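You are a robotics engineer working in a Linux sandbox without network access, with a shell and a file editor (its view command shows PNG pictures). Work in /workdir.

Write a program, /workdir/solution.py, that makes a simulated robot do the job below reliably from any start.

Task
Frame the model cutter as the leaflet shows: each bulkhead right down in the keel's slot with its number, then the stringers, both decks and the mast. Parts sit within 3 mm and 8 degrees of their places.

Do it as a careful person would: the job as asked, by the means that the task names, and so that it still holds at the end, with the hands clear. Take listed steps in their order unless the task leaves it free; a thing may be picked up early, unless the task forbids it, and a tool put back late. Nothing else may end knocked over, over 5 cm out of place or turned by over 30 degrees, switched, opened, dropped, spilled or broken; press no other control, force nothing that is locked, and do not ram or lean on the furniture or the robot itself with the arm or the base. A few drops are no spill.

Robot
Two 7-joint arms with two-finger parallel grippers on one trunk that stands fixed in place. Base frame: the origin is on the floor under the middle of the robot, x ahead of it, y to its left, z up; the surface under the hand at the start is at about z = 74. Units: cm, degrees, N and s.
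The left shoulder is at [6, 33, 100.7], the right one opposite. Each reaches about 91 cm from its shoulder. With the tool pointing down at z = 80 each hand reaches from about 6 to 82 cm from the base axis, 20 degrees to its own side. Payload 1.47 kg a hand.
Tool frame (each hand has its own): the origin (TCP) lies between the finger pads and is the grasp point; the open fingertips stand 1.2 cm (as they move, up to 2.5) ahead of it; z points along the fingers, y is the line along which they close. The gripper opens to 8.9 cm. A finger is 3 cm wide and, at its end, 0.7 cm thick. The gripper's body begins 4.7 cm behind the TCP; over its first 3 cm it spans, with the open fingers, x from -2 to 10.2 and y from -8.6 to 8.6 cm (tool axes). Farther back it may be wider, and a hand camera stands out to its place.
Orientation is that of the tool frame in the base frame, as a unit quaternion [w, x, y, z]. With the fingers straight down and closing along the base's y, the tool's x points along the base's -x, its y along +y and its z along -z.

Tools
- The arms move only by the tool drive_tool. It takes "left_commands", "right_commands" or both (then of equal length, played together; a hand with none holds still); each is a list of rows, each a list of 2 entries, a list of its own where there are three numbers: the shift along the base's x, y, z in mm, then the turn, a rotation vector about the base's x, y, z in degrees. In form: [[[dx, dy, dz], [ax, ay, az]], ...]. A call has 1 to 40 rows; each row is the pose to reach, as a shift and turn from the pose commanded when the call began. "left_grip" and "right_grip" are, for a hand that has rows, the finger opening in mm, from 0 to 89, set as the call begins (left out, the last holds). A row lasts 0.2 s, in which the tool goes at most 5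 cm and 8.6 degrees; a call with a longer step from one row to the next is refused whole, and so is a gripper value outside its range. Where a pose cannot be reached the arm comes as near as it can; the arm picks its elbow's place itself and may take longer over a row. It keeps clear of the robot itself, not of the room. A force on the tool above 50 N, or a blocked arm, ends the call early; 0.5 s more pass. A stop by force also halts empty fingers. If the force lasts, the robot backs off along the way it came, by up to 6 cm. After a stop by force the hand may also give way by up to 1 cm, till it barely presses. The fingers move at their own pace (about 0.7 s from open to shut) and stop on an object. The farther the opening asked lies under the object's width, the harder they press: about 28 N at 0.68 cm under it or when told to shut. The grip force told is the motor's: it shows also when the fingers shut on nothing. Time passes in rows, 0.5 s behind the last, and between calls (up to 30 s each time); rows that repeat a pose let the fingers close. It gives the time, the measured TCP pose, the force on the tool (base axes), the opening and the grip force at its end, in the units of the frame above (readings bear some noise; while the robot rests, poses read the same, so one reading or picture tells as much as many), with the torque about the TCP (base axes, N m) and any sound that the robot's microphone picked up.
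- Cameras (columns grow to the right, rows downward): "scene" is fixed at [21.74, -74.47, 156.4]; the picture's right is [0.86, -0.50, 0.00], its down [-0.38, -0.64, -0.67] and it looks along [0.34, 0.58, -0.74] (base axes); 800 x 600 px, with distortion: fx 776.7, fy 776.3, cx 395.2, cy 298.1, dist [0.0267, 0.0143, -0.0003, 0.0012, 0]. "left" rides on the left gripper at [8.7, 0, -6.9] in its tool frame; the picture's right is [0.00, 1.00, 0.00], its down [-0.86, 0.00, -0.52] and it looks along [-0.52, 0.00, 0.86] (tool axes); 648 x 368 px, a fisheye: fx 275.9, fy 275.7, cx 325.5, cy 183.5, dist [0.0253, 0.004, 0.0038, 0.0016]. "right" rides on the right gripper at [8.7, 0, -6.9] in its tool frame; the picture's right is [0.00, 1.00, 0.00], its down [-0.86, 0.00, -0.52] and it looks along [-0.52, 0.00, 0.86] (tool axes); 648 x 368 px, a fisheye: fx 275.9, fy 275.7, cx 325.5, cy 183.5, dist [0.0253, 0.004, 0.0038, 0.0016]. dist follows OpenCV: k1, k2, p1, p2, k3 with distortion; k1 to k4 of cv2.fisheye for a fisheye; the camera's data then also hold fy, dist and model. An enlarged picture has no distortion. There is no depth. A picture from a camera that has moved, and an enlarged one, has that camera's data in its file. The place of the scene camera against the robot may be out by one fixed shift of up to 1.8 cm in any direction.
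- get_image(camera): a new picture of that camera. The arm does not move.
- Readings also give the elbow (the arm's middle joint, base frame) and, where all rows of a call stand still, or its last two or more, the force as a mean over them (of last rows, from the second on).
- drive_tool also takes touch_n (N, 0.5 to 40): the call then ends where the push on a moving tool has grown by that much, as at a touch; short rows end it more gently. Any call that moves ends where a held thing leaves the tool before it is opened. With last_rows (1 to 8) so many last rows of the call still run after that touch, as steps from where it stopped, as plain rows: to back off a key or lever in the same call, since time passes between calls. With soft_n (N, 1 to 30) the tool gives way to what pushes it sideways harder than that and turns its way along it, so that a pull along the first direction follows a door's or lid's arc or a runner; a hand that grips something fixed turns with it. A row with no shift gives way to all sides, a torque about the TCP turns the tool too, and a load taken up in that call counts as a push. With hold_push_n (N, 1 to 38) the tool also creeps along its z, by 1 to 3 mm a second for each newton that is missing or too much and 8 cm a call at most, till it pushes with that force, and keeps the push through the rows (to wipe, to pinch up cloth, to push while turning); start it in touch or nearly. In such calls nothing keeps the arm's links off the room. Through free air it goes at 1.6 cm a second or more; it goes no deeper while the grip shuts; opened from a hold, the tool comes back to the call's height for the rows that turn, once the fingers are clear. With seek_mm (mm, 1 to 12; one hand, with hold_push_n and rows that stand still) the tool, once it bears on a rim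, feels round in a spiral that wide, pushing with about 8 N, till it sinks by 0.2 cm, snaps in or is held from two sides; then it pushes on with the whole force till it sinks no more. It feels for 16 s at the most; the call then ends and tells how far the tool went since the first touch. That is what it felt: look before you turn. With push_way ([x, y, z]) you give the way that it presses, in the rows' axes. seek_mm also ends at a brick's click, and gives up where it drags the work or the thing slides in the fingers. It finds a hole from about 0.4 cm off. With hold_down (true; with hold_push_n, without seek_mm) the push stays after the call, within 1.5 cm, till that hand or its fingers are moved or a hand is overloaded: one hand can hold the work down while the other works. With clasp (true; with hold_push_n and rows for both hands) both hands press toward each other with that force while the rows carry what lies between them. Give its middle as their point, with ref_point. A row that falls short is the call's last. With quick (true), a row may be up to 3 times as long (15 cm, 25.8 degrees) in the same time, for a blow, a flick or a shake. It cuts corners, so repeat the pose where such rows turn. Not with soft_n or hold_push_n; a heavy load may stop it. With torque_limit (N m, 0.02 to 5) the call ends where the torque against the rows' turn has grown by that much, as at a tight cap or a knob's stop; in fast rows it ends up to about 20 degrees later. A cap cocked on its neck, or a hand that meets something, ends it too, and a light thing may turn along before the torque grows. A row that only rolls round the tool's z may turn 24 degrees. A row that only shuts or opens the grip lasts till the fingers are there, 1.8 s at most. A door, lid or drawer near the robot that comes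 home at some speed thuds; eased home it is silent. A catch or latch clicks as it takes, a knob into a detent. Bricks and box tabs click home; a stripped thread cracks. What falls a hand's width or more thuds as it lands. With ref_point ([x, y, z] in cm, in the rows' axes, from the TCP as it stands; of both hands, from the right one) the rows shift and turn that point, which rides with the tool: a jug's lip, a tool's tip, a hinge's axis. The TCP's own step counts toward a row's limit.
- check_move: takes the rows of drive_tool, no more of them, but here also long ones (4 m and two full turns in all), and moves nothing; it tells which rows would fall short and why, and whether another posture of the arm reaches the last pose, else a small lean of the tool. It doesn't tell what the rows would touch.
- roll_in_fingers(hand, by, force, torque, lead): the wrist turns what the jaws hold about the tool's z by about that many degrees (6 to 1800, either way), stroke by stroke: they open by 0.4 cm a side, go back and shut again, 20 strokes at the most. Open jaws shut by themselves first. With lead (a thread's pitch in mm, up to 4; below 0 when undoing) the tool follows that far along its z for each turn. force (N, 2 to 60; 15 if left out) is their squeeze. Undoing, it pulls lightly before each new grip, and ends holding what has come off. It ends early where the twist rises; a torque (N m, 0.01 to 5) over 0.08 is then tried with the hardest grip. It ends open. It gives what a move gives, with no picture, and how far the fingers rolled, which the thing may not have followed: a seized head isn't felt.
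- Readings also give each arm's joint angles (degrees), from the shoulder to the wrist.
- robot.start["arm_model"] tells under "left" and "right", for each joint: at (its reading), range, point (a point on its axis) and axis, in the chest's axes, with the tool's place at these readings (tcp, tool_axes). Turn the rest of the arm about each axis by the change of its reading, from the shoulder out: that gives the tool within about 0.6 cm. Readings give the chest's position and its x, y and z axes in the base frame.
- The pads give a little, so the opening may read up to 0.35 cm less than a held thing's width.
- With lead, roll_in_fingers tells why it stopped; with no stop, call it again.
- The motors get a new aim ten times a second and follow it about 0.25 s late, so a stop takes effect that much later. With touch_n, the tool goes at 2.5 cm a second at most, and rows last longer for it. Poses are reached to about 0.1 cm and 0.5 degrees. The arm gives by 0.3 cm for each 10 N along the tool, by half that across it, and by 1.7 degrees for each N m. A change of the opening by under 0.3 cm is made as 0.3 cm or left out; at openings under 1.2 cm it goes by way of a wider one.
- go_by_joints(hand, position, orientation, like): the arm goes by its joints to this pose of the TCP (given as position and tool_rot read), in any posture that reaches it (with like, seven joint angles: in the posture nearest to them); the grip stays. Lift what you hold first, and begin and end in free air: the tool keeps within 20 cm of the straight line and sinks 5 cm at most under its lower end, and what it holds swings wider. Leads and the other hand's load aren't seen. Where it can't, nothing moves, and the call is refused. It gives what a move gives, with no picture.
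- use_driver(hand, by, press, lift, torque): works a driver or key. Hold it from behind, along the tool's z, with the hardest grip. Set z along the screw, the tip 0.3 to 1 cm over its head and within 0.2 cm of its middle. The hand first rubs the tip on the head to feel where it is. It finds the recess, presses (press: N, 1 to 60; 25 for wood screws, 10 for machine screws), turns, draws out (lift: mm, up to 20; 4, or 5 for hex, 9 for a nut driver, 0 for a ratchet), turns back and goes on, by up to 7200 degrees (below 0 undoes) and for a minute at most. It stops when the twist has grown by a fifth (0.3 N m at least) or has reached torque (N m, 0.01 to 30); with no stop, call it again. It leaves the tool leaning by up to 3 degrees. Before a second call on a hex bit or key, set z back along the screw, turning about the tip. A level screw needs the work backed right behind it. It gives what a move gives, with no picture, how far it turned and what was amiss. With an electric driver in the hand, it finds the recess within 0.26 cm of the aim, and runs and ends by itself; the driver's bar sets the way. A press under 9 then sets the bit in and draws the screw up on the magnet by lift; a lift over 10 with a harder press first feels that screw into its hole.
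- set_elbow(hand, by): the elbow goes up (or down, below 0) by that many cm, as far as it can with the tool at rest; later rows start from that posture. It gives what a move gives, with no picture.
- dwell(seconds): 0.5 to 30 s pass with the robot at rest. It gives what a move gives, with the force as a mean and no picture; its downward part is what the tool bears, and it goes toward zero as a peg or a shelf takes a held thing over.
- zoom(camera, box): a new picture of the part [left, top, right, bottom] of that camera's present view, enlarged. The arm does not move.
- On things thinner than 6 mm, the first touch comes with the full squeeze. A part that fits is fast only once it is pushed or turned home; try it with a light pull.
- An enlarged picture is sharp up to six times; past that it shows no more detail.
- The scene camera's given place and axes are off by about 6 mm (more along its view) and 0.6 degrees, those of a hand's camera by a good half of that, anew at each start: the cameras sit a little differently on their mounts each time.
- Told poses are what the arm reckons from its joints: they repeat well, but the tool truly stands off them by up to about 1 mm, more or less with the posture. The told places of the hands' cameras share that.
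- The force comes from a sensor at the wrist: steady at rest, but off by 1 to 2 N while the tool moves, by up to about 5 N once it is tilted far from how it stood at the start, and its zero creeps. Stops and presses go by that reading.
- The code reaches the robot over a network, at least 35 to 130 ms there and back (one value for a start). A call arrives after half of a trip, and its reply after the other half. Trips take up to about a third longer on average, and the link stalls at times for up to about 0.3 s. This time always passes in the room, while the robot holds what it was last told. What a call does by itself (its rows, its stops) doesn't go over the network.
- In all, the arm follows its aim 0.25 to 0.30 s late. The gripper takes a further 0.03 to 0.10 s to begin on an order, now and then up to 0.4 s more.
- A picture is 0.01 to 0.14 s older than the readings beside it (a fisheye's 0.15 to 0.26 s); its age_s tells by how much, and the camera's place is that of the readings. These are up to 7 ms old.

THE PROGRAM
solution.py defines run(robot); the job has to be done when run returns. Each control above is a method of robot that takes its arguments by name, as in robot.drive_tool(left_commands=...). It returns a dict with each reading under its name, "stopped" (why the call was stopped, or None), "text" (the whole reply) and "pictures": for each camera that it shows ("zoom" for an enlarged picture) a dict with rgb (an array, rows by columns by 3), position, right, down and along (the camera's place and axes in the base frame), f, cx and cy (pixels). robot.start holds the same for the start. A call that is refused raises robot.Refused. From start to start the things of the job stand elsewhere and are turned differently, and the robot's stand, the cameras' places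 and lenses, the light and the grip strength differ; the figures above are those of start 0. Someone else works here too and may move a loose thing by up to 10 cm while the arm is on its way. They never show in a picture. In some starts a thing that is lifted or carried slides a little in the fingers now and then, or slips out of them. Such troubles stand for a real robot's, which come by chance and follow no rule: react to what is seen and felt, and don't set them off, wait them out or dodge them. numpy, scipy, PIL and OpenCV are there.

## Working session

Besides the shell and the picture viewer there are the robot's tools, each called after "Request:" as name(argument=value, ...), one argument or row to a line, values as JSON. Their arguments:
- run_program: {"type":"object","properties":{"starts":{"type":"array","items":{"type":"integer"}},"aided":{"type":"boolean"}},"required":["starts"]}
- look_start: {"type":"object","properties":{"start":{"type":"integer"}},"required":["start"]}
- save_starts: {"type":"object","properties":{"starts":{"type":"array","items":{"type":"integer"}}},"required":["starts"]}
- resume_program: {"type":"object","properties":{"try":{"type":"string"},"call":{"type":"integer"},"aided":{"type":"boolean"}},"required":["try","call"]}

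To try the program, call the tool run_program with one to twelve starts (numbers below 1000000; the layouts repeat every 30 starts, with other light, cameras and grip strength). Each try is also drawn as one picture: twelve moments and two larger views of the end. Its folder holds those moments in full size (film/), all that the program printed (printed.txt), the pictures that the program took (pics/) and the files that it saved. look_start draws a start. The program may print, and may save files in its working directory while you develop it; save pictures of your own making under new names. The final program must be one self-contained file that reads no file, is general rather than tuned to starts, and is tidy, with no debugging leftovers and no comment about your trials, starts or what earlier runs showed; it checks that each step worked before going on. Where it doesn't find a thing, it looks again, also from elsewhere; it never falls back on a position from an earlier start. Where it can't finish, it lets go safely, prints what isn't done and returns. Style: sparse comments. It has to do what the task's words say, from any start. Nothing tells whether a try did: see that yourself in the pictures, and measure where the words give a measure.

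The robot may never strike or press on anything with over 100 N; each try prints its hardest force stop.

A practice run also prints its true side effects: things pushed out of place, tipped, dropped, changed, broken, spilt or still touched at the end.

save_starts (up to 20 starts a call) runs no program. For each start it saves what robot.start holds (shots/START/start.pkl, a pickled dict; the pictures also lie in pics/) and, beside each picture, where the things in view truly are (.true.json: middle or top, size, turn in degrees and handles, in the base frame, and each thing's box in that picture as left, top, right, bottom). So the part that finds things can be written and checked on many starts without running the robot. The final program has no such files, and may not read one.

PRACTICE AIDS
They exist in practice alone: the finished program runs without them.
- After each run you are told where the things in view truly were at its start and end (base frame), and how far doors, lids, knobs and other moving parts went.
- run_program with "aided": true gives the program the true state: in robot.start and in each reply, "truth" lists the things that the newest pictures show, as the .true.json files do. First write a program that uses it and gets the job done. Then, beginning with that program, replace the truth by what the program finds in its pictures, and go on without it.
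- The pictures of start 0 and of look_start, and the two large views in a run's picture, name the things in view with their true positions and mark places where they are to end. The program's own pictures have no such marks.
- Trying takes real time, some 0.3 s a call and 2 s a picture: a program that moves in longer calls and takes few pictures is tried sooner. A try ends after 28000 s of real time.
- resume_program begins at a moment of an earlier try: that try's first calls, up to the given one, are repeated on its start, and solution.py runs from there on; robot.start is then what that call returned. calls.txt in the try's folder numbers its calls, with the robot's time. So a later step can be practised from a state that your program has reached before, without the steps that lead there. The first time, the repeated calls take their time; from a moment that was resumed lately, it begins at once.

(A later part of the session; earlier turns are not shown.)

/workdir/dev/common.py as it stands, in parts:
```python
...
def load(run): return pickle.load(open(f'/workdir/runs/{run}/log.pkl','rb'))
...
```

```bash
cd /workdir; cat dev/mock.py dev/sv.py dev/t.py dev/ids.py
```

```text
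exec(open('/workdir/dev/common.py').read())
LOG=[{},{}]
VERB=False
def note(*a):
    if VERB: print(*a)
WORDS='one two three four five six seven eight nine'.split()
class Fake:
    class Refused(Exception): pass
    def __init__(s,start): s.start=pickle.load(open(f'/workdir/shots/{start}/start.pkl','rb'))
def set_pose(arm,goal,angles=None,opening=None):
    x,y,z,w=Rotation.from_matrix(goal[:3,:3]).as_quat()
    arm.readings[arm.side+'_position']=goal[:3,3].copy(); arm.readings[arm.side+'_tool_rot']=[w,x,y,z]; arm.aim=goal
    a=angles if angles is not None else arm.chain.posture(goal)
    if a is not None: arm.readings[arm.side+'_joint angles']=a
    if opening is not None: arm.readings[arm.side+'_gripper_width']=opening
def _move(s,goal,opening=None,**k): set_pose(s,goal,opening=opening)
Arm.move=_move
Arm.swing=lambda s,goal,angles: set_pose(s,goal,angles)
def _grip(s,o): s.readings[s.side+'_gripper_width']=o
Arm.grip=_grip
def world(start):
    b=Builder(Fake(start)); T=truth(start); by=lambda n:[t for t in T if n in t['name']]
    def place(thing,t,holder=None,yaw=0):
        R=turn(Z,t['yaw']+yaw); p=shift(*t['centre'])@R@shift(*-thing.middle); p[2,3]=t['foot_top_z'][0]-thing.corners[:,2].min(); thing.put(p,holder)
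    place(b.keel,by('cutter keel')[0])
    at={n:shift(x,y,0.8+BULKHEADS[n][1]) for x,col in zip((-11.8,0,11.8),((6,3,7),(1,9,2),(8,4,5))) for y,n in zip((-4.8,0,4.8),col)}
    if by('bulkhead rack'): place(b.rack,by('bulkhead rack')[0])
    else:
        n=[n for n in at if by('number '+WORDS[n-1])][0]; place(b.bulkheads[n-1],by('number '+WORDS[n-1])[0]); b.rack.put(b.bulkheads[n-1].pose@inverse(at[n]))
    for n,p in enumerate(b.bulkheads,1): p.put(b.rack.pose@at[n],b.rack)
    b.mast.put(b.rack.pose@SOCKET,b.rack)
    for p,t in zip(b.stringers,by('stringer')): place(p,t)
    for p,n,dy in zip(b.decks,('fore deck','aft deck'),(26,-28)):
        if by(n): place(p,by(n)[0])
        else: p.put(flat(b.rack.pose[0,3],b.rack.pose[1,3]+dy,TABLE,start*50))
    def grasp(arm,part,grip):
        set_pose(arm,part.pose@grip.tool,opening=grip.width); part.holder,part.offset=arm,inverse(grip.tool); part.gripped=part.offset; part.measured=False; b.trail.append(f'{arm.side[0]}{grip.cost:.1f}/{tilt(arm.pose):.0f}'); return True
    def measure(arm,part):
        helper=b.other(arm); ok=b.viewpoint(helper,part.centre,28,sorted(heading(arm.pose[:3,1])+np.arange(0,360,30),key=lambda y:abs(wrap(y-heading(part.centre-helper.shoulder))))[:5],22)
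        b.trail.append('m' if ok else 'NOVIEW'); part.in_doubt=False; part.measured=True
    b.ground=cv2.convexHull(np.float32(b.obstacles()[:,:2])); b.trail=[]; b.grasp=grasp; b.measure=measure
    b.locate=b.steady=b.sight=b.seated=lambda *a:True
    return b
Arm.look=lambda s,p=None: None
def carry(b,part,n=8):
    b.trail=[]; t=time.time()
    try:
        for _ in range(n):
            b.advance(part)
            if part.holder is b.keel: break
    except Trouble as e: b.trail.append('FAIL '+str(e))
    return ','.join(b.trail)+(f' {time.time()-t:.0f}s' if time.time()-t>5 else '')
exec(open('/workdir/dev/common.py').read())
L=load(sys.argv[1]); cols=int(sys.argv[2]); ims=[]
shapes={f'bulkhead {n}':bulkhead_shape(n) for n in BULKHEADS}
shapes.update({'first stringer':stringer_shape(),'second stringer':stringer_shape(),'mast':mast_shape(),'keel':keel_shape(),'rack':rack_shape(),
 'fore deck':deck_shape([(-3.7, 0.8), (-1.1, 2.5), (3.7, 3.8)], 1.75),'aft deck':deck_shape([(-3.5, 4.4), (1.3, 3.4), (3.5, 2.6)], -1.55)})
for i in sys.argv[3:]:
    raw=i.endswith('r'); e=L[int(i.rstrip('rk'))]
    im=(255*(e['pic']['rgb']/255)**.7).astype(np.uint8)
    if not raw and 'part' in e: im=draw(view_of(e),shapes[e['name']],e['part'],s=1,im=im)
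    if i.endswith('k'): im=draw(view_of(e),shapes['keel'],e['keel'],s=1,im=im)
    cv2.putText(im,i+' '+e['tag'],(5,20),0,.6,(0,255,255),2); ims.append(im)
grid(ims,cols)
exec(open('/workdir/dev/mock.py').read())
for s in map(int,sys.argv[1:]):
    try: b=world(s)
    except IndexError: print(s,'no truth'); continue
    print(s,' '.join(carry(b,p) for p in b.parts),flush=True)
exec(open('/workdir/dev/why.py').read().split("if __name__")[0])
def groups(run):
    L=load(run); G=[]
    for i,e in enumerate(L):
        if e['tag']=='views_round':
            if G and G[-1][-1]==i-1 and np.allclose(L[i-1]['points'],e['points']) and len(G[-1])<3: G[-1].append(i)
            else: G.append([i])
    return L,G
def setup(run,L,g,b=None):
    e=L[g[-1]]; b=b or world(int(run.split('start')[1])%30)
    hold={'keel':b.keel,'rack':b.rack,'left':b.left,'right':b.right,None:None}
    a=hold[e['hand']]; set_pose(a,e['tool'],opening=e['opening']); set_pose(b.other(a),e['other'][0],opening=e['other'][1])
    for t in [b.keel,b.rack]+b.parts:
        if t.name in e['world']: p,h=e['world'][t.name]; t.put(p,hold[h])
        else: t.holder=t.offset=None
    return b,a,[view_of(L[i]) for i in g],e['points'].mean(0)
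def replay(b,part,views,point):
    it=iter(views); n=iter(range(9)); b.viewpoint=lambda *a: next(n)<len(views); Arm.look=lambda s,p=None: next(it); b.hunt=lambda *a: print('HUNT')
    return b.views_round(part,point)
if len(sys.argv)>1:
    run=sys.argv[1]; L,G=groups(run); lo,hi=map(int,sys.argv[3].split('-')); b=None; ims=[]
    for g in G:
        if not lo<=g[0]<=hi or len(g)<2: continue
        b,a,views,point=setup(run,L,g,b); part=[p for p in b.parts if sys.argv[2] in p.name][0]; part.holder=part.offset=None
        t=time.time(); st=[]; views=replay(b,part,views,point)
        others=together(b.known(part))
        P=[] if 'seat' in sys.argv else list((plate_poses if part.axis is None else rod_poses)(views,part,point,others))
        if 'seat' in sys.argv: P=[settle(views,part.shape,b.keel.pose@g,lattice(*[spread(0.6, 0.15)] * 3, 0, 0, 0),(0.3, 0.3, 0.3, 4, 4, 4), others, (10, 5, 3, 2))[1] for g in part.seats]
        R=sorted([(b.credence(part,p,views,others),p) for p in P],key=first_item,reverse=True)
        c,p=R[0]; c2=[r[0] for r in R if np.linalg.norm(apply(r[1],part.middle)-apply(p,part.middle))>1.5]
        print(g[0],point.round(),f'{c:.2f} {max(c2,default=0):.2f}',np.round(support(views,part.shape,p,others,1.5),2),show((inverse(b.keel.pose) if 'seat' in sys.argv else np.eye(4))@p@shift(*part.middle)).round(2),*st,f'{time.time()-t:.0f}s',flush=True)
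        if c>.4 and len(ims)<12: ims+=[draw(v,part.shape,p,others,s=1,im=np.uint8(255*(v.rgb/255)**.7*np.where(v.blanked>0,.5,1)[...,None])) for v in views]
    if ims: grid(ims,3)
```

```bash
cd /workdir; f(){ grep -v "stand \(keel\|rack\)" runs/021_start$1/notes.txt | awk -v a=$2 -v b=$3 '{i=substr($1,2)+0; if(i>=a&&i<=b) print}' | cut -c1-150; }; echo 19; f 19 26 40; echo 27; f 27 24 45; echo 9; f 9 32 37;
```

```text
19
[26 165] locate bulkhead 2 0.71 [-0.08 0.11 0.01 0 -0.07 0.13]
[26 165]   rack 0.52 [-0.23 0.12 0.01 0.03 -0.02 -0.57]
[26 174] grasp None 0.50 0.51 [-0 0.03 -0.09 -0 -0.07 -0.16] [-0.3 0.1 0.6]
[26 178] DROP bulkhead 2 lift [48.38 -10.37 88.94]
[26 180] TROUBLE dropped for the test
[29 198]   identify bulkhead 2 True 0.19 [62.2 2.57 82.8 0.37 -0.86 2.83]
[29 198]   identify bulkhead 2 False 0.85 [43.59 -10.39 80.15 38.81 -39.19 -84.05]
[29 198] PICK bulkhead 2 right 3.82 7.20 [0 1.34 1.75 97.52 -97.52 45.48] 0.13
[30 229] locate bulkhead 2 0.89 [-0.02 0.01 0.02 -0.08 -0.01 0.04]
[30 238] grasp None 7.20 1.81 [0.35 -0.16 0.75 0.35 0.63 0] [0 -1.3 15.1]
[33 262]   identify bulkhead 2 True 0.89 [43.81 -10.62 80.23 40.74 -35.88 -82.74]
[33 262] TROUBLE the bulkhead 2 was not as it had been
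[33 262] PICK bulkhead 2 left 3.82 7.20 [0 1.34 1.75 97.52 97.52 -45.48] 2.40
[34 277] locate bulkhead 2 0.89 [-0.06 0.04 -0.02 -0.03 0.69 0.55]
[34 286] grasp None 7.20 4.60 [0.1 -0.08 0.09 0.33 0.11 -0.22] [-2.4 0.4 4]
[37 312]   identify bulkhead 2 True 0.71 [43.97 -11.98 80.23 53.14 -24.26 -81.5]
[37 312]   identify bulkhead 2 False 0.86 [43.99 -12.09 80.21 54.42 -22.85 -81.78]
[37 312] TROUBLE the bulkhead 2 was not as it had been
[37 312] PICK bulkhead 2 left 3.36 7.16 [0 1.35 -0.44 97.52 -97.52 45.48] 17.38
[38 351] locate bulkhead 2 0.94 [0.01 0.04 -0.04 -0.32 0.55 0.37]
[38 360] grasp None 7.16 7.16 [0.03 -0.05 -0.09 0.18 -0.12 -0.13] [-0.3 1.1 2.3]
[39 368] held bulkhead 2 0.91 [-0.01 0 0.01 0.2 0.57 -0.22]
[39 368]   keel 0.98 [-0.23 0.04 -0.07 -0.05 0.06 0.61]
27
[24 124] locate bulkhead 1 0.67 [0.03 0.05 0.01 -0 0.07 0.01]
[24 124]   rack 0.55 [0.02 0.02 0.03 -0.06 0.02 0.3]
[24 133] grasp None 0.50 0.48 [-0.04 0.04 -0.08 -0.09 0.01 -0.07] [0 -0.5 -0.1]
[24 136] DROP bulkhead 1 lift [32.97 -9.54 86.14]
[24 138] TROUBLE dropped for the test
[27 156]   identify bulkhead 1 True 0 False
[27 156]   identify bulkhead 1 False 0.49 [31.46 -11.72 79.12 -59.99 39.06 71.38]
[30 192]   identify bulkhead 1 True 0 False
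[30 192]   identify bulkhead 1 False 0.49 [31.53 -12.28 78.55 -50.76 25.76 76.63]
[33 230]   identify bulkhead 1 True 0 False
[33 230]   identify bulkhead 1 False 0.46 [30.87 -13.13 79.84 -55.16 25.14 73.31]
[36 269]   identify bulkhead 1 True 0 False
[36 269]   identify bulkhead 1 False 0 False
[39 308]   identify bulkhead 1 True 0.44 [32.99 -8.81 80.7 -0.7 0.19 -89.53]
[39 308]   identify bulkhead 1 False 0.45 [41.45 -20.72 79.04 -32.01 -44.04 -86.65]
[42 346]   identify bulkhead 1 True 0.36 [41.1 -20.73 79.41 -28.97 -47.87 -88.59]
[42 346]   identify bulkhead 1 False 0.50 [33.46 -12.06 77.4 -72.24 74.37 68.05]
[45 384]   identify bulkhead 1 True 0.37 [33 -12.32 76.62 -73.66 73.43 70.66]
[45 384]   identify bulkhead 1 False 0.50 [31.34 -13.01 79.72 -52.91 31.8 76.31]
9
[32 233] locate bulkhead 3 0.83 [-0 0.02 0.01 -0 0.05 -0.04]
[32 233]   rack 0.86 [0.01 0.01 0.03 0.03 0.02 -0.06]
[32 243] grasp None 0.50 0.48 [0.02 -0.02 -0.08 -0 -0.05 0.3] [0.2 -0.3 0.5]
[32 246] DROP bulkhead 3 lift [39.61 0.77 88.22]
[32 249] TROUBLE dropped for the test
[35 267]   identify bulkhead 3 True 0 False
[35 267]   identify bulkhead 3 False 0.38 [44.97 0.61 81.05 8.64 19.6 92.09]
```

```bash
cd /workdir; python3 - <<'E'
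import subprocess,cv2,numpy as np
ims=[]
for run,idx in (('1','26 28'),('19','28 30'),('27','26 28'),('9','33 34'),('12','40 41')):
    subprocess.run(f'python3 dev/sv.py 021_start{run} 1 '+' '.join(i+'r' for i in idx.split()),shell=True); ims.append(cv2.resize(cv2.imread('dev/m.png'),(400,800),interpolation=cv2.INTER_AREA))
cv2.imwrite('dev/m.png',np.hstack(ims))
E
```

```text
(no output)
```

View /workdir/dev/m.png

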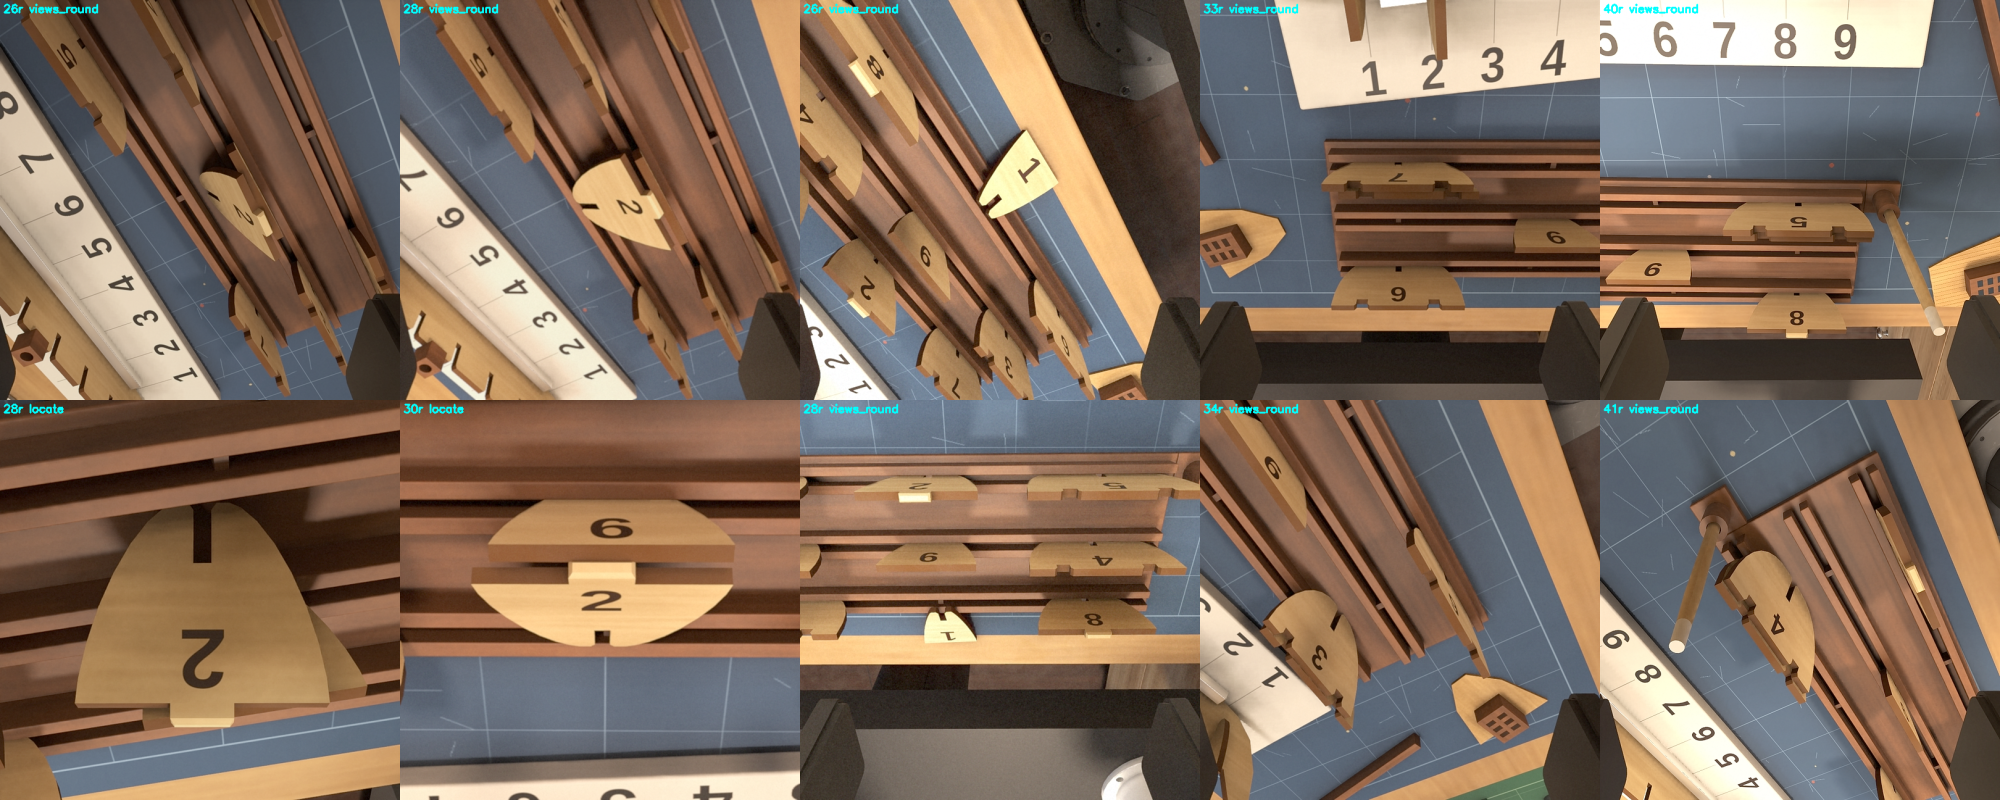

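```bash
cd /workdir; f(){ grep -v "stand \(keel\|rack\)" runs/021_start$1/notes.txt | awk -v a=$2 -v b=$3 '{i=substr($1,2)+0; if(i>=a&&i<=b) print}' | cut -c1-175; }; grep -n "DROP" runs/021_start2[57]/notes.txt | cut -c1-100; i=$(grep "DROP aft" runs/021_start25/notes.txt | cut -c2-4); f 25 $i $((i+45)) | head -60
```

```text
runs/021_start25/notes.txt:95:[42 424] DROP bulkhead 6 lift [34.72 0.89 88.8]
runs/021_start25/notes.txt:309:[183 2246] DROP first stringer lift [59.13 22.11 83.51]
runs/021_start25/notes.txt:338:[198 2406] DROP fore deck lift [42.02 13.43 82.93]
runs/021_start25/notes.txt:358:[209 2512] DROP aft deck lift [33.7 -38.66 85.28]
runs/021_start25/notes.txt:515:[304 3304] DROP mast lift [44.79 -29.78 91.18]
runs/021_start27/notes.txt:45:[24 136] DROP bulkhead 1 lift [32.97 -9.54 86.14]
runs/021_start27/notes.txt:206:[102 1195] DROP first stringer way [54.33 -17.31 91.69]
runs/021_start27/notes.txt:243:[123 1385] DROP fore deck lift [29.84 17.08 83.31]
runs/021_start27/notes.txt:396:[216 2169] DROP aft deck way [52.03 -30.19 91.96]
runs/021_start27/notes.txt:421:[232 2315] DROP mast lift [42.18 -28.79 91.84]
[209 2500] locate aft deck 0.99 [-0.03 0.02 0.01 0.03 0.03 -0.03]
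[209 2509] grasp None 2.80 2.80 [-0.01 -0.02 -0.08 0.01 0.13 0.11] [1.1 -0.7 1.1]
[209 2512] DROP aft deck lift [33.7 -38.66 85.28]
[209 2515] TROUBLE dropped for the test
[212 2533]   identify aft deck True 0.97 [34.07 -38.47 73.95 0.11 0.06 107.28]
[212 2533] PICK aft deck right 0.00 2.80 [-1.55 0 2.93 180 0 0] 0.00
[213 2541] locate aft deck 0.98 [-0.04 -0 0.02 0.01 0.03 -0.02]
[213 2549] grasp None 2.80 2.80 [-0.05 -0.04 -0.04 0.17 -0.01 0.14] [1.9 -0.4 2.2]
[214 2561] held aft deck 0.89 [0 -0.01 -0.04 0.03 -0.04 -0.04]
[214 2561]   keel 0.93 [-0 0.04 -0.01 0.01 0.01 -0.06]
[214 2566] short None [3.53 4.72 -1.39 -0.23 -0.03 -0.02] [59.6 24.1 2 75.6 -20.8 69.7 -116.6]
[216 2568] measure aft deck 0.90 0.93 [0.05 -0.13 -0 0 -0 0.02] (0.70 284) (0.80 183) [-0 -0.01 -0.03 0.13 -0.32 -0.11]
[217 2581] held aft deck 0.86 [-0 0 -0.01 -0.09 0.23 0.02]
[217 2581]   keel 0.93 [-0 0 -0.01 -0.01 -0 0.01]
[218 2585] held aft deck 0.88 [-0.01 0 -0.01 -0.07 0.2 0]
[218 2585]   keel 0.94 [-0 -0.03 0.02 -0 -0.01 0.04]
[218 2591]   push [0 0] 0.00 [-0.04 0.05 0 -0.24 -0.05 -0.25] [1 -0.5 1.1] True
[219 2596] SEATED aft deck 0.34 [-0.02 0.03 0 0.08 0.19 -0.2]
[222 2613]   identify aft deck True 0.97 [58.31 -25.35 82.73 8.29 8.46 -93.32]
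[222 2613] PICK aft deck right 0.00 2.80 [-1.55 0 2.93 0 180 0] 10.57
[223 2620] locate aft deck 0.97 [0.03 0 0.01 0.27 0.1 -0.09]
[223 2629] grasp None 2.80 2.80 [0 -0.07 -0.06 0.07 0.19 0.16] [1.6 -0.6 2]
[224 2636] held aft deck 0.80 [0 -0.01 -0.01 0.35 -0.02 -0.19]
[224 2636]   keel 0.99 [0.01 -0.01 -0 -0.03 -0.02 -0.03]
[224 2645] short None [3.6 4.9 -6.37 -0.12 -0.14 -0.04] [61.6 22.3 2 70.8 -20.4 76.4 -117.2]
[226 2648] measure aft deck 0.95 0.89 [0.05 -0.1 -0 0.01 0.01 0.06] (0.73 279) (0.76 185) [0.01 -0.02 -0 0.6 0.16 0.02]
[227 2659] held aft deck 0.86 [-0 0.01 -0 0.09 -0.13 -0.03]
[227 2659]   keel 0.99 [0.01 0.01 -0.01 0 0.02 0.01]
[228 2664] held aft deck 0.85 [-0.01 0.01 -0 0.03 -0.06 -0.03]
[228 2664]   keel 1.00 [0.03 0.03 0.01 0.01 -0.02 -0.03]
[228 2669]   push [0 0] 0.00 [-0.04 0.07 -0.03 -0.21 0.19 0.31] [1 -0.9 1.9] True
[229 2675] SEATED aft deck 0.33 [0.17 0.05 -0.02 -0.06 -0.03 0.12]
[232 2692]   identify aft deck True 0.97 [58.33 -25.37 82.73 8.33 8.25 -93.38]
[232 2692] PICK aft deck right 0.00 2.80 [-1.55 0 2.93 0 180 0] 10.47
[233 2699] locate aft deck 0.98 [-0.01 -0.01 -0 0.16 0.09 -0.1]
[233 2708] grasp None 2.80 2.80 [-0.06 -0.05 -0.04 0.14 -0 -0.19] [2.3 -0.8 2.5]
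[234 2714] held aft deck 0.76 [0.02 -0.01 -0.01 0.24 0.08 0.01]
[234 2714]   keel 0.98 [-0.02 -0 -0 -0.03 -0 -0.02]
[234 2724] short None [3.56 4.83 -6.14 0.11 -0.04 0.11] [60.3 22.2 3.4 71.3 -20.7 75.8 -117.3]
[236 2726] measure aft deck 0.95 0.92 [0.06 -0.13 -0 0.01 0.01 0.07] (0.76 279) (0.76 184) [0.04 -0.02 -0.01 0.55 0.18 0.3]
[237 2737] held aft deck 0.80 [-0.02 0.01 0 0 -0.04 0]
[237 2737]   keel 0.99 [0.01 0 -0.01 0.01 0.01 0.01]
[238 2741] held aft deck 0.88 [-0.02 0.01 0 -0.02 0.04 -0.02]
[238 2741]   keel 0.99 [0.02 0.03 0.01 0 -0.02 -0.03]
[238 2747]   push [0 0] 0.00 [-0.05 0.06 -0.02 -0.04 0.08 -0.07] [1 -0.6 1.8] True
[239 2753] SEATED aft deck 0.36 [0.18 0.02 -0.01 -0.1 -0 -0.07]
[242 2769]   identify aft deck True 0.97 [58.3 -25.35 82.74 8.38 8.19 -93.45]
[242 2769] PICK aft deck right 0.00 2.80 [-1.55 0 2.93 0 180 0] 10.46
[243 2777] locate aft deck 0.99 [0.02 -0 -0 0.18 0.18 -0.09]
[243 2785] grasp None 2.80 2.80 [0.01 0.02 -0.05 0.2 -0.09 -0.13] [1.1 -0.9 1.4]
[244 2792] held aft deck 0.80 [0.01 -0.03 -0.01 -0.16 -0.28 0.17]
[244 2792]   keel 0.98 [0.03 -0.03 -0.02 -0.07 -0.02 -0.02]
[244 2800] short None [3.48 4.75 -6.15 -0.03 0.08 0.05] [61.5 22.6 1.6 70.6 -19.9 76.1 -117.9]
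[246 2802] measure aft deck 0.95 0.92 [0.05 -0.12 -0 0.01 0.01 0.07] (0.74 280) (0.82 184) [0.02 -0.03 -0.02 -0.29 0.08 0.24]
[247 2814] held aft deck 0.80 [-0.01 0.01 0.01 0.06 -0.34 -0.07]
[247 2814]   keel 0.98 [0.01 0.01 -0 -0.01 0.01 0]
[248 2818] held aft deck 0.88 [-0.01 0.01 0 0.04 -0.3 -0.07]
[248 2818]   keel 0.99 [0.01 0.01 0 0.02 -0.01 -0.04]
[248 2823]   push [0 0] 0.00 [-0.07 0.07 -0.01 0.18 0.02 -0.1] [1 -0.9 1.7] True
[249 2829] SEATED aft deck 0.27 [0.01 0.03 0 -0.19 0.03 0.01]
```

```bash
cd /workdir; python3 - <<'E'
import subprocess,cv2,numpy as np
ims=[]
for run,idx in (('27','217r 218r 219'),('9','33 34 35')):
    subprocess.run(f'python3 dev/sv.py 021_start{run} 3 {idx}',shell=True); ims.append(cv2.imread('dev/m.png'))
cv2.imwrite('dev/m.png',np.vstack(ims))
L=__import__('pickle').load(open('runs/021_start27/log.pkl','rb'))
for i in (25,26,27):
    im=L[i]['pic']['rgb']; print(i,im.shape)
im=L[26]['pic']['rgb']; print(im[290,330],im[270,380],im[320,320]); 
E
f(){ grep -v "stand \(keel\|rack\)" runs/021_start$1/notes.txt | awk -v a=$2 -v b=$3 '{i=substr($1,2)+0; if(i>=a&&i<=b) print}' | cut -c1-175; }; f 27 216 231; f 25 100 112 | head -20
```

```text
25 (648, 648, 3)
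26 (648, 648, 3)
27 (648, 648, 3)
[255 250 163] [87 51 38] [36  9  3]
[216 2153] locate aft deck 0.98 [-0.08 0.04 0.01 -0.07 -0.03 -0.09]
[216 2162] grasp None 2.80 2.80 [-0.02 0.03 -0.13 -0.21 0.12 0.07] [-0.2 -0.4 0.4]
[216 2169] DROP aft deck way [52.03 -30.19 91.96]
[216 2172] TROUBLE dropped for the test
[219 2189]   identify aft deck True 0.23 [54.8 -28.9 83.23 -1.07 1.08 -96.83]
[219 2189]   identify aft deck False 0.97 [47.14 -28.54 75.43 9.11 -5.82 -126.47]
[222 2232]   identify aft deck True 0.97 [47.12 -28.54 75.4 9.11 -5.78 -126.47]
[225 2254]   identify aft deck True 0.97 [47.12 -28.56 75.4 9.16 -5.76 -126.5]
[225 2254] TROUBLE no hand can take the aft deck
[228 2275]   identify aft deck True 0.97 [47.13 -28.54 75.39 9.13 -5.8 -126.46]
[228 2275] TROUBLE no hand can take the aft deck
[231 2296]   identify aft deck True 0.97 [47.1 -28.56 75.39 9.07 -5.71 -126.55]
[231 2296] TROUBLE no hand can take the aft deck
[231 2296] PICK mast right 0.00 0.80 [0 0 11.78 0 180 0] 0.09
[101 1196]   identify bulkhead 9 True 0 False
[101 1196]   identify bulkhead 9 False 0 False
[104 1238]   identify bulkhead 9 True 0 False
[104 1238]   identify bulkhead 9 False 0.75 [29.96 -10.7 74.18 -92.54 -88.72 50.81]
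[107 1277]   identify bulkhead 9 True 0 False
[107 1277]   identify bulkhead 9 False 0.48 [43.78 -10.93 77.22 -45.98 -95.02 -96.25]
[110 1315]   identify bulkhead 9 True 0 False
[110 1315]   identify bulkhead 9 False 0.81 [29.99 -10.73 74.23 -91.87 -89.35 50.96]
```

View /workdir/dev/m.png

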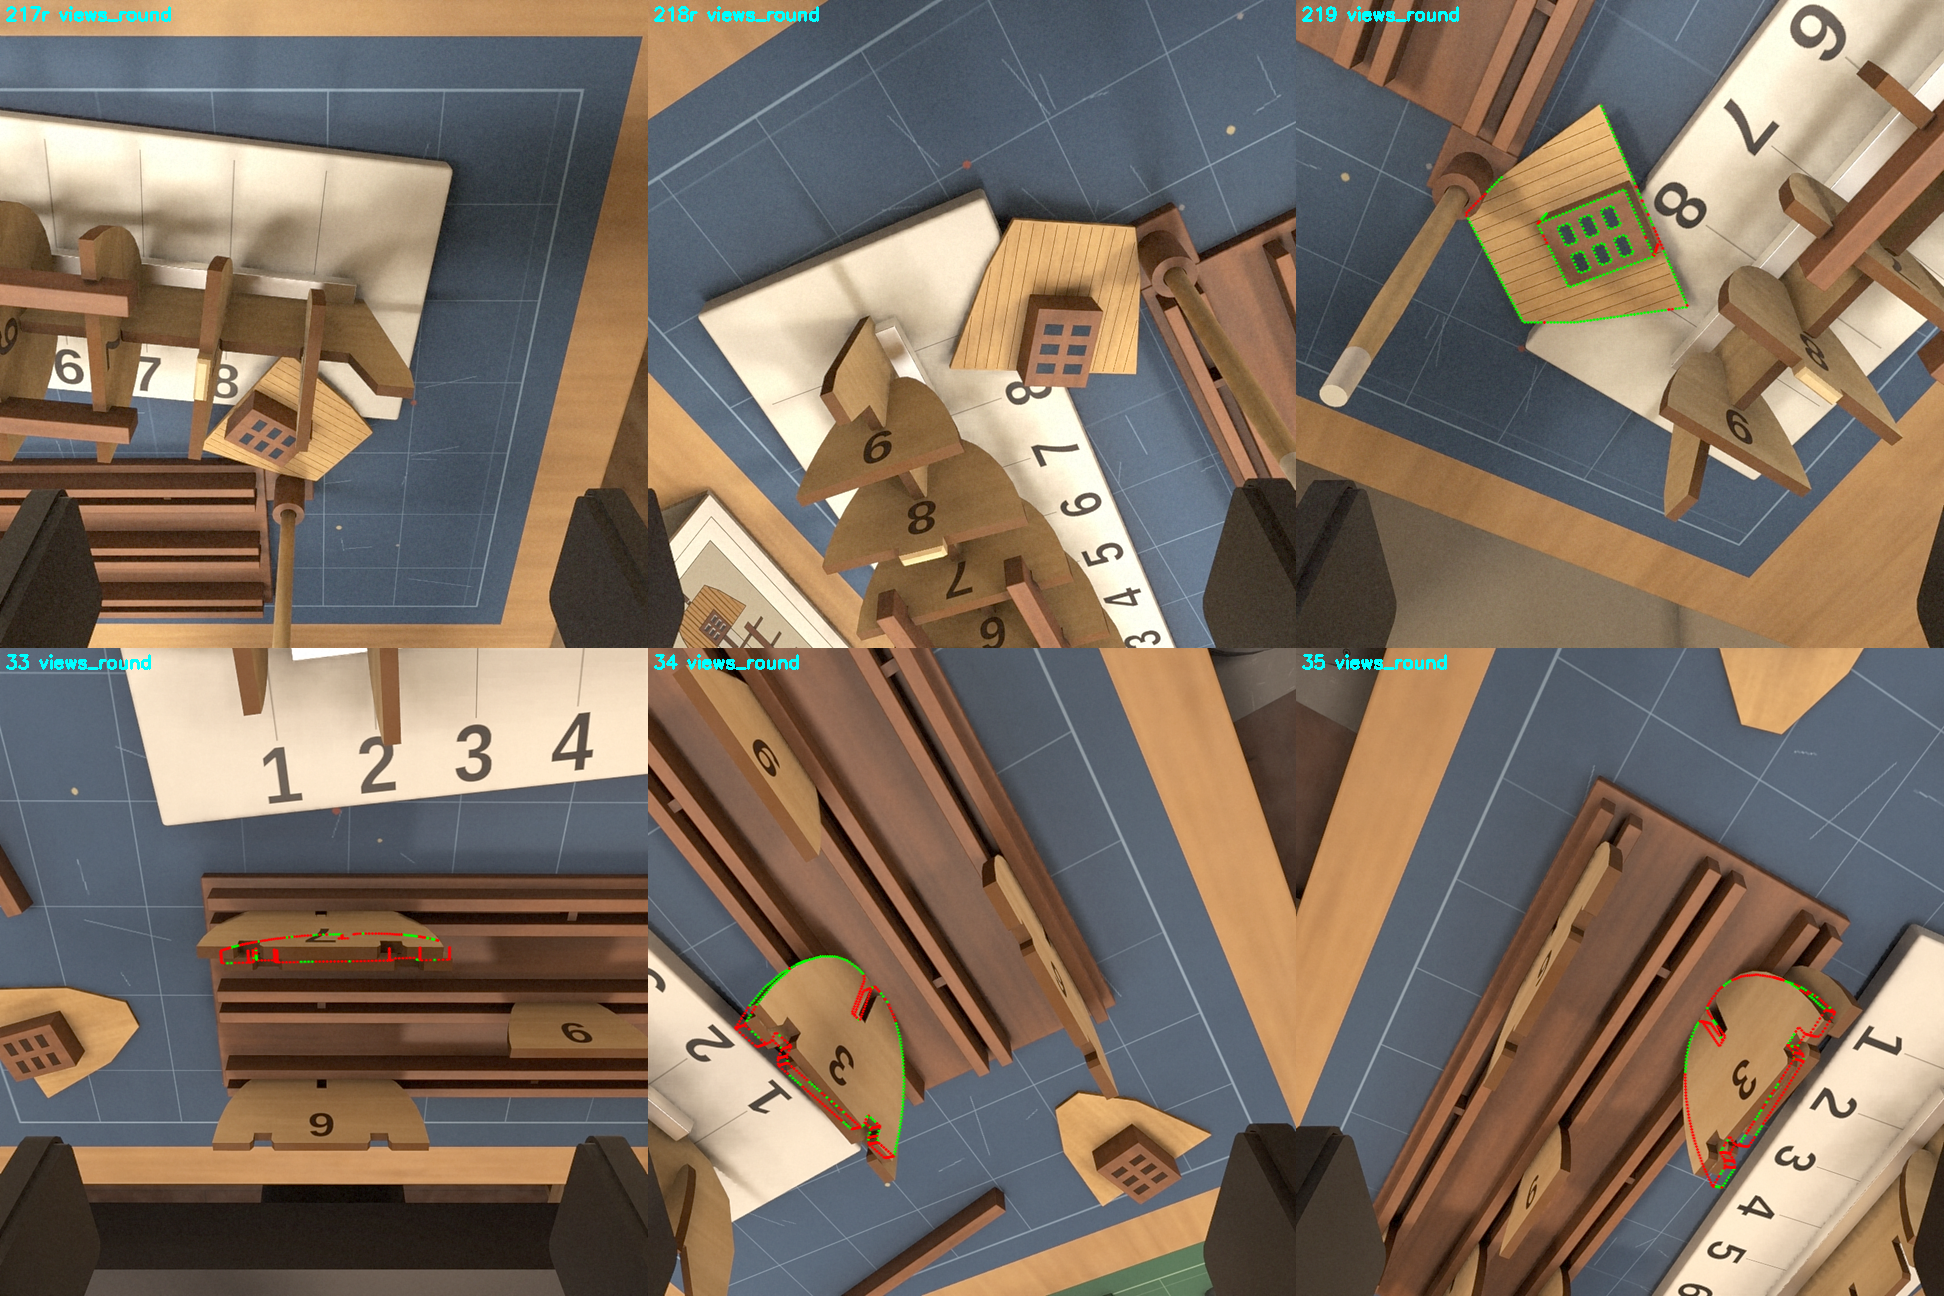

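```bash
cd /workdir; rm -rf old/src4; cp -r src old/src4; cat dev/sub.py; sed -n 296,342p src/c_view.py; cat dev/plates.sh; cat dev/rk.py; python3 - <<'E'
import pickle,numpy as np
L=pickle.load(open('runs/021_start9/log.pkl','rb'))
for t in L[35]['truth']:
    if 'three' in t['name'] or 'seven' in t['name']: print(t)
E
```

```text
def sub(f,a,b):
    f='/workdir/src/'+f if '/' not in f else f
    s=open(f).read(); assert s.count(a)==1,(f,a,s.count(a)); open(f,'w').write(s.replace(a,b))
def between(f,a,b,new):
    f='/workdir/src/'+f if '/' not in f else f
    s=open(f).read(); i=s.index(a); j=s.index(b,i) if b else len(s); open(f,'w').write(s[:i]+new+s[j:])
            kept = np.r_[kept, [direction]]
    return kept


def clear_edges(view, hues, uv, size):
    """How clearly an edge of such wood runs within `size` pixels of these, for normals 15 degrees apart."""
    gradients, maps = view.edges_of(hues), []
    for angle in np.radians(np.arange(0, 180, 15)):
        across = np.abs(np.abs(gradients) + (gradients * np.exp(-2j * angle)).real).astype(np.float32) / 2
        strength = np.maximum(np.sqrt(across) - 2 * np.sqrt(np.abs(np.abs(gradients) - across)), 0)
        clear = sample(cv2.dilate(strength ** 2 / (strength ** 2 + 25), np.ones((size, size), np.uint8)), uv)
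        maps.append((100 * (clear - 0.6 * cv2.blur(clear, (13, 13)))).astype(np.int16))
    return maps


def scan(view, part, point, count=30):
    """Likely poses of a part that lies any way round, on or a little over the table near the point."""
    eye, middle = view.pose[:3, 3], part.middle
    radius, distance = np.linalg.norm(part.corners - middle, axis=1).max(), np.linalg.norm(point - eye)
    camera = turned(view.pose, swivel(view.pose[:3, 2], point - eye))
    cell = np.clip(radius / 27, 0.16, 0.3) / distance
    rim, size = int(1.4 * radius / distance / cell) + 2, 2 * int(0.36 / cell)
    steps = (np.arange(size + 2 * rim) - size / 2 - rim) * cell
    offsets = np.stack(np.broadcast_arrays(steps[:, None], steps[None], 0), -1)
    angles = np.linalg.norm(offsets, axis=-1, keepdims=True)
    rays = (np.sin(angles) * unit(offsets) + np.cos(angles) * Z) @ camera[:3, :3].T
    maps = clear_edges(view, part.hues, view.project(eye + rays), int(0.9 * cell * view.picture["f"]) * 2 + 1)
    rays = rays[rim:-rim, rim:-rim]
    ranges = {}
    for far in distance * 1.11 ** np.arange(-3, 4):
        possible = np.abs(eye[2] + far * rays[..., 2] - TABLE - 5.3) < 5.3 + 0.05 * far
        rows, columns = np.nonzero(possible)
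        if len(rows) > 50:
            window = slice(rows.min(), rows.max() + 1), slice(columns.min(), columns.max() + 1)
            ranges[far] = window, possible[window]
    peaks = []
    for direction in sphere(150, part.symmetries):
        facing = swivel(direction, -Z)
        edges = part.shape.seen(middle + distance * direction)
        if len(edges) < 20:
            continue
        local, along = apply(facing, edges[:, 0] - middle), apply(facing, edges[:, 1]) @ (1, 1j, 0)
        lengths = np.cumsum(np.abs(along))
        some = np.searchsorted(lengths, (np.arange(44) + 0.5) / 44 * lengths[-1])
        points, normals = local[some] @ (1, 1j, 0) * distance / (distance + local[some, 2]), 1j * along[some]
        bulk = (0.5 + cv2.contourArea(cv2.convexHull(np.float32(local[:, :2]))) / radius ** 2) ** 0.3
        for roll in np.arange(0, 360, np.clip(45 / radius, 3, 12)):
(python dev/ids.py 017_start1 "bulkhead 1" 21-21; python dev/ids.py 017_start1 "bulkhead 1" 28-28;  python dev/ids.py 017_start6 "bulkhead 1" 23-23; python dev/ids.py 020_start4 "bulkhead 4" 40-40) > dev/o1.txt 2>&1 &
(python dev/ids.py 017_start6 "bulkhead 2" 43-43; python dev/ids.py 017_start6 "bulkhead 3" 50-50; python dev/ids.py 017_start6 "bulkhead 4" 57-57 ) > dev/o2.txt 2>&1; wait; cat dev/o1.txt dev/o2.txt | cut -c1-110
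sys_argv=__import__('sys').argv[:]; __import__('sys').argv=sys_argv[:1]
exec(open('/workdir/dev/ids.py').read())
run,name,i=sys_argv[1].split(':'); T=twist(np.array(eval(sys_argv[2]),float))
L,G=groups(run); g=[g for g in G if g[0]==int(i)][0]
b,a,views,point=setup(run,L,g); part=[p for p in b.parts if name in p.name][0]; part.holder=part.offset=None
views=replay(b,part,views,point); T=T@shift(*-part.middle); others=together(b.known(part))
T=fit(views,part.shape,T,LOOSE,others); print(b.credence(part,T,views,others))
for v in views:
    P=scan(v,part,point,80); eye=v.pose[:3,3]
    def d(p): return min((np.linalg.norm(v.project(apply(p@s,part.corners))-v.project(apply(T,part.corners)),axis=1).mean(),gap(p@s,T)[1]) for s in part.symmetries)
    D=[d(p) for p in P]; k=np.argsort([x[0] for x in D])[:3]; print([(int(j),round(D[j][0]),round(D[j][1])) for j in k],support([v],part.shape,T,others,1.5),evidence([v],part.shape,T,None))
    F=[fit([v],part.shape,p,LOOSE,None,(12,6,3)) for p in P[:25]]; E=[evidence([v],part.shape,p,None) for p in F]
    print('   ',[(int(j),round(E[j]),round(d(F[j])[0])) for j in np.argsort(E)[::-1][:7]])
grid([draw(v,part.shape,T,others,s=1,im=np.uint8(255*(v.rgb/255)**.7*np.where(v.blanked>0,.5,1)[...,None])) for v in views],3)
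{'name': 'number three bulkhead', 'centre': [43.8, 0.4, 78.0], 'size': [9.0, 0.5, 6.4], 'yaw': -90.0, 'tilt': 13, 'foot_top_z': [74.8, 81.1]}
{'name': 'number seven bulkhead', 'centre': [44.8, 1.1, 78.0], 'size': [9.6, 0.5, 6.3], 'yaw': -90.0, 'tilt': 5, 'foot_top_z': [74.8, 81.1]}
```

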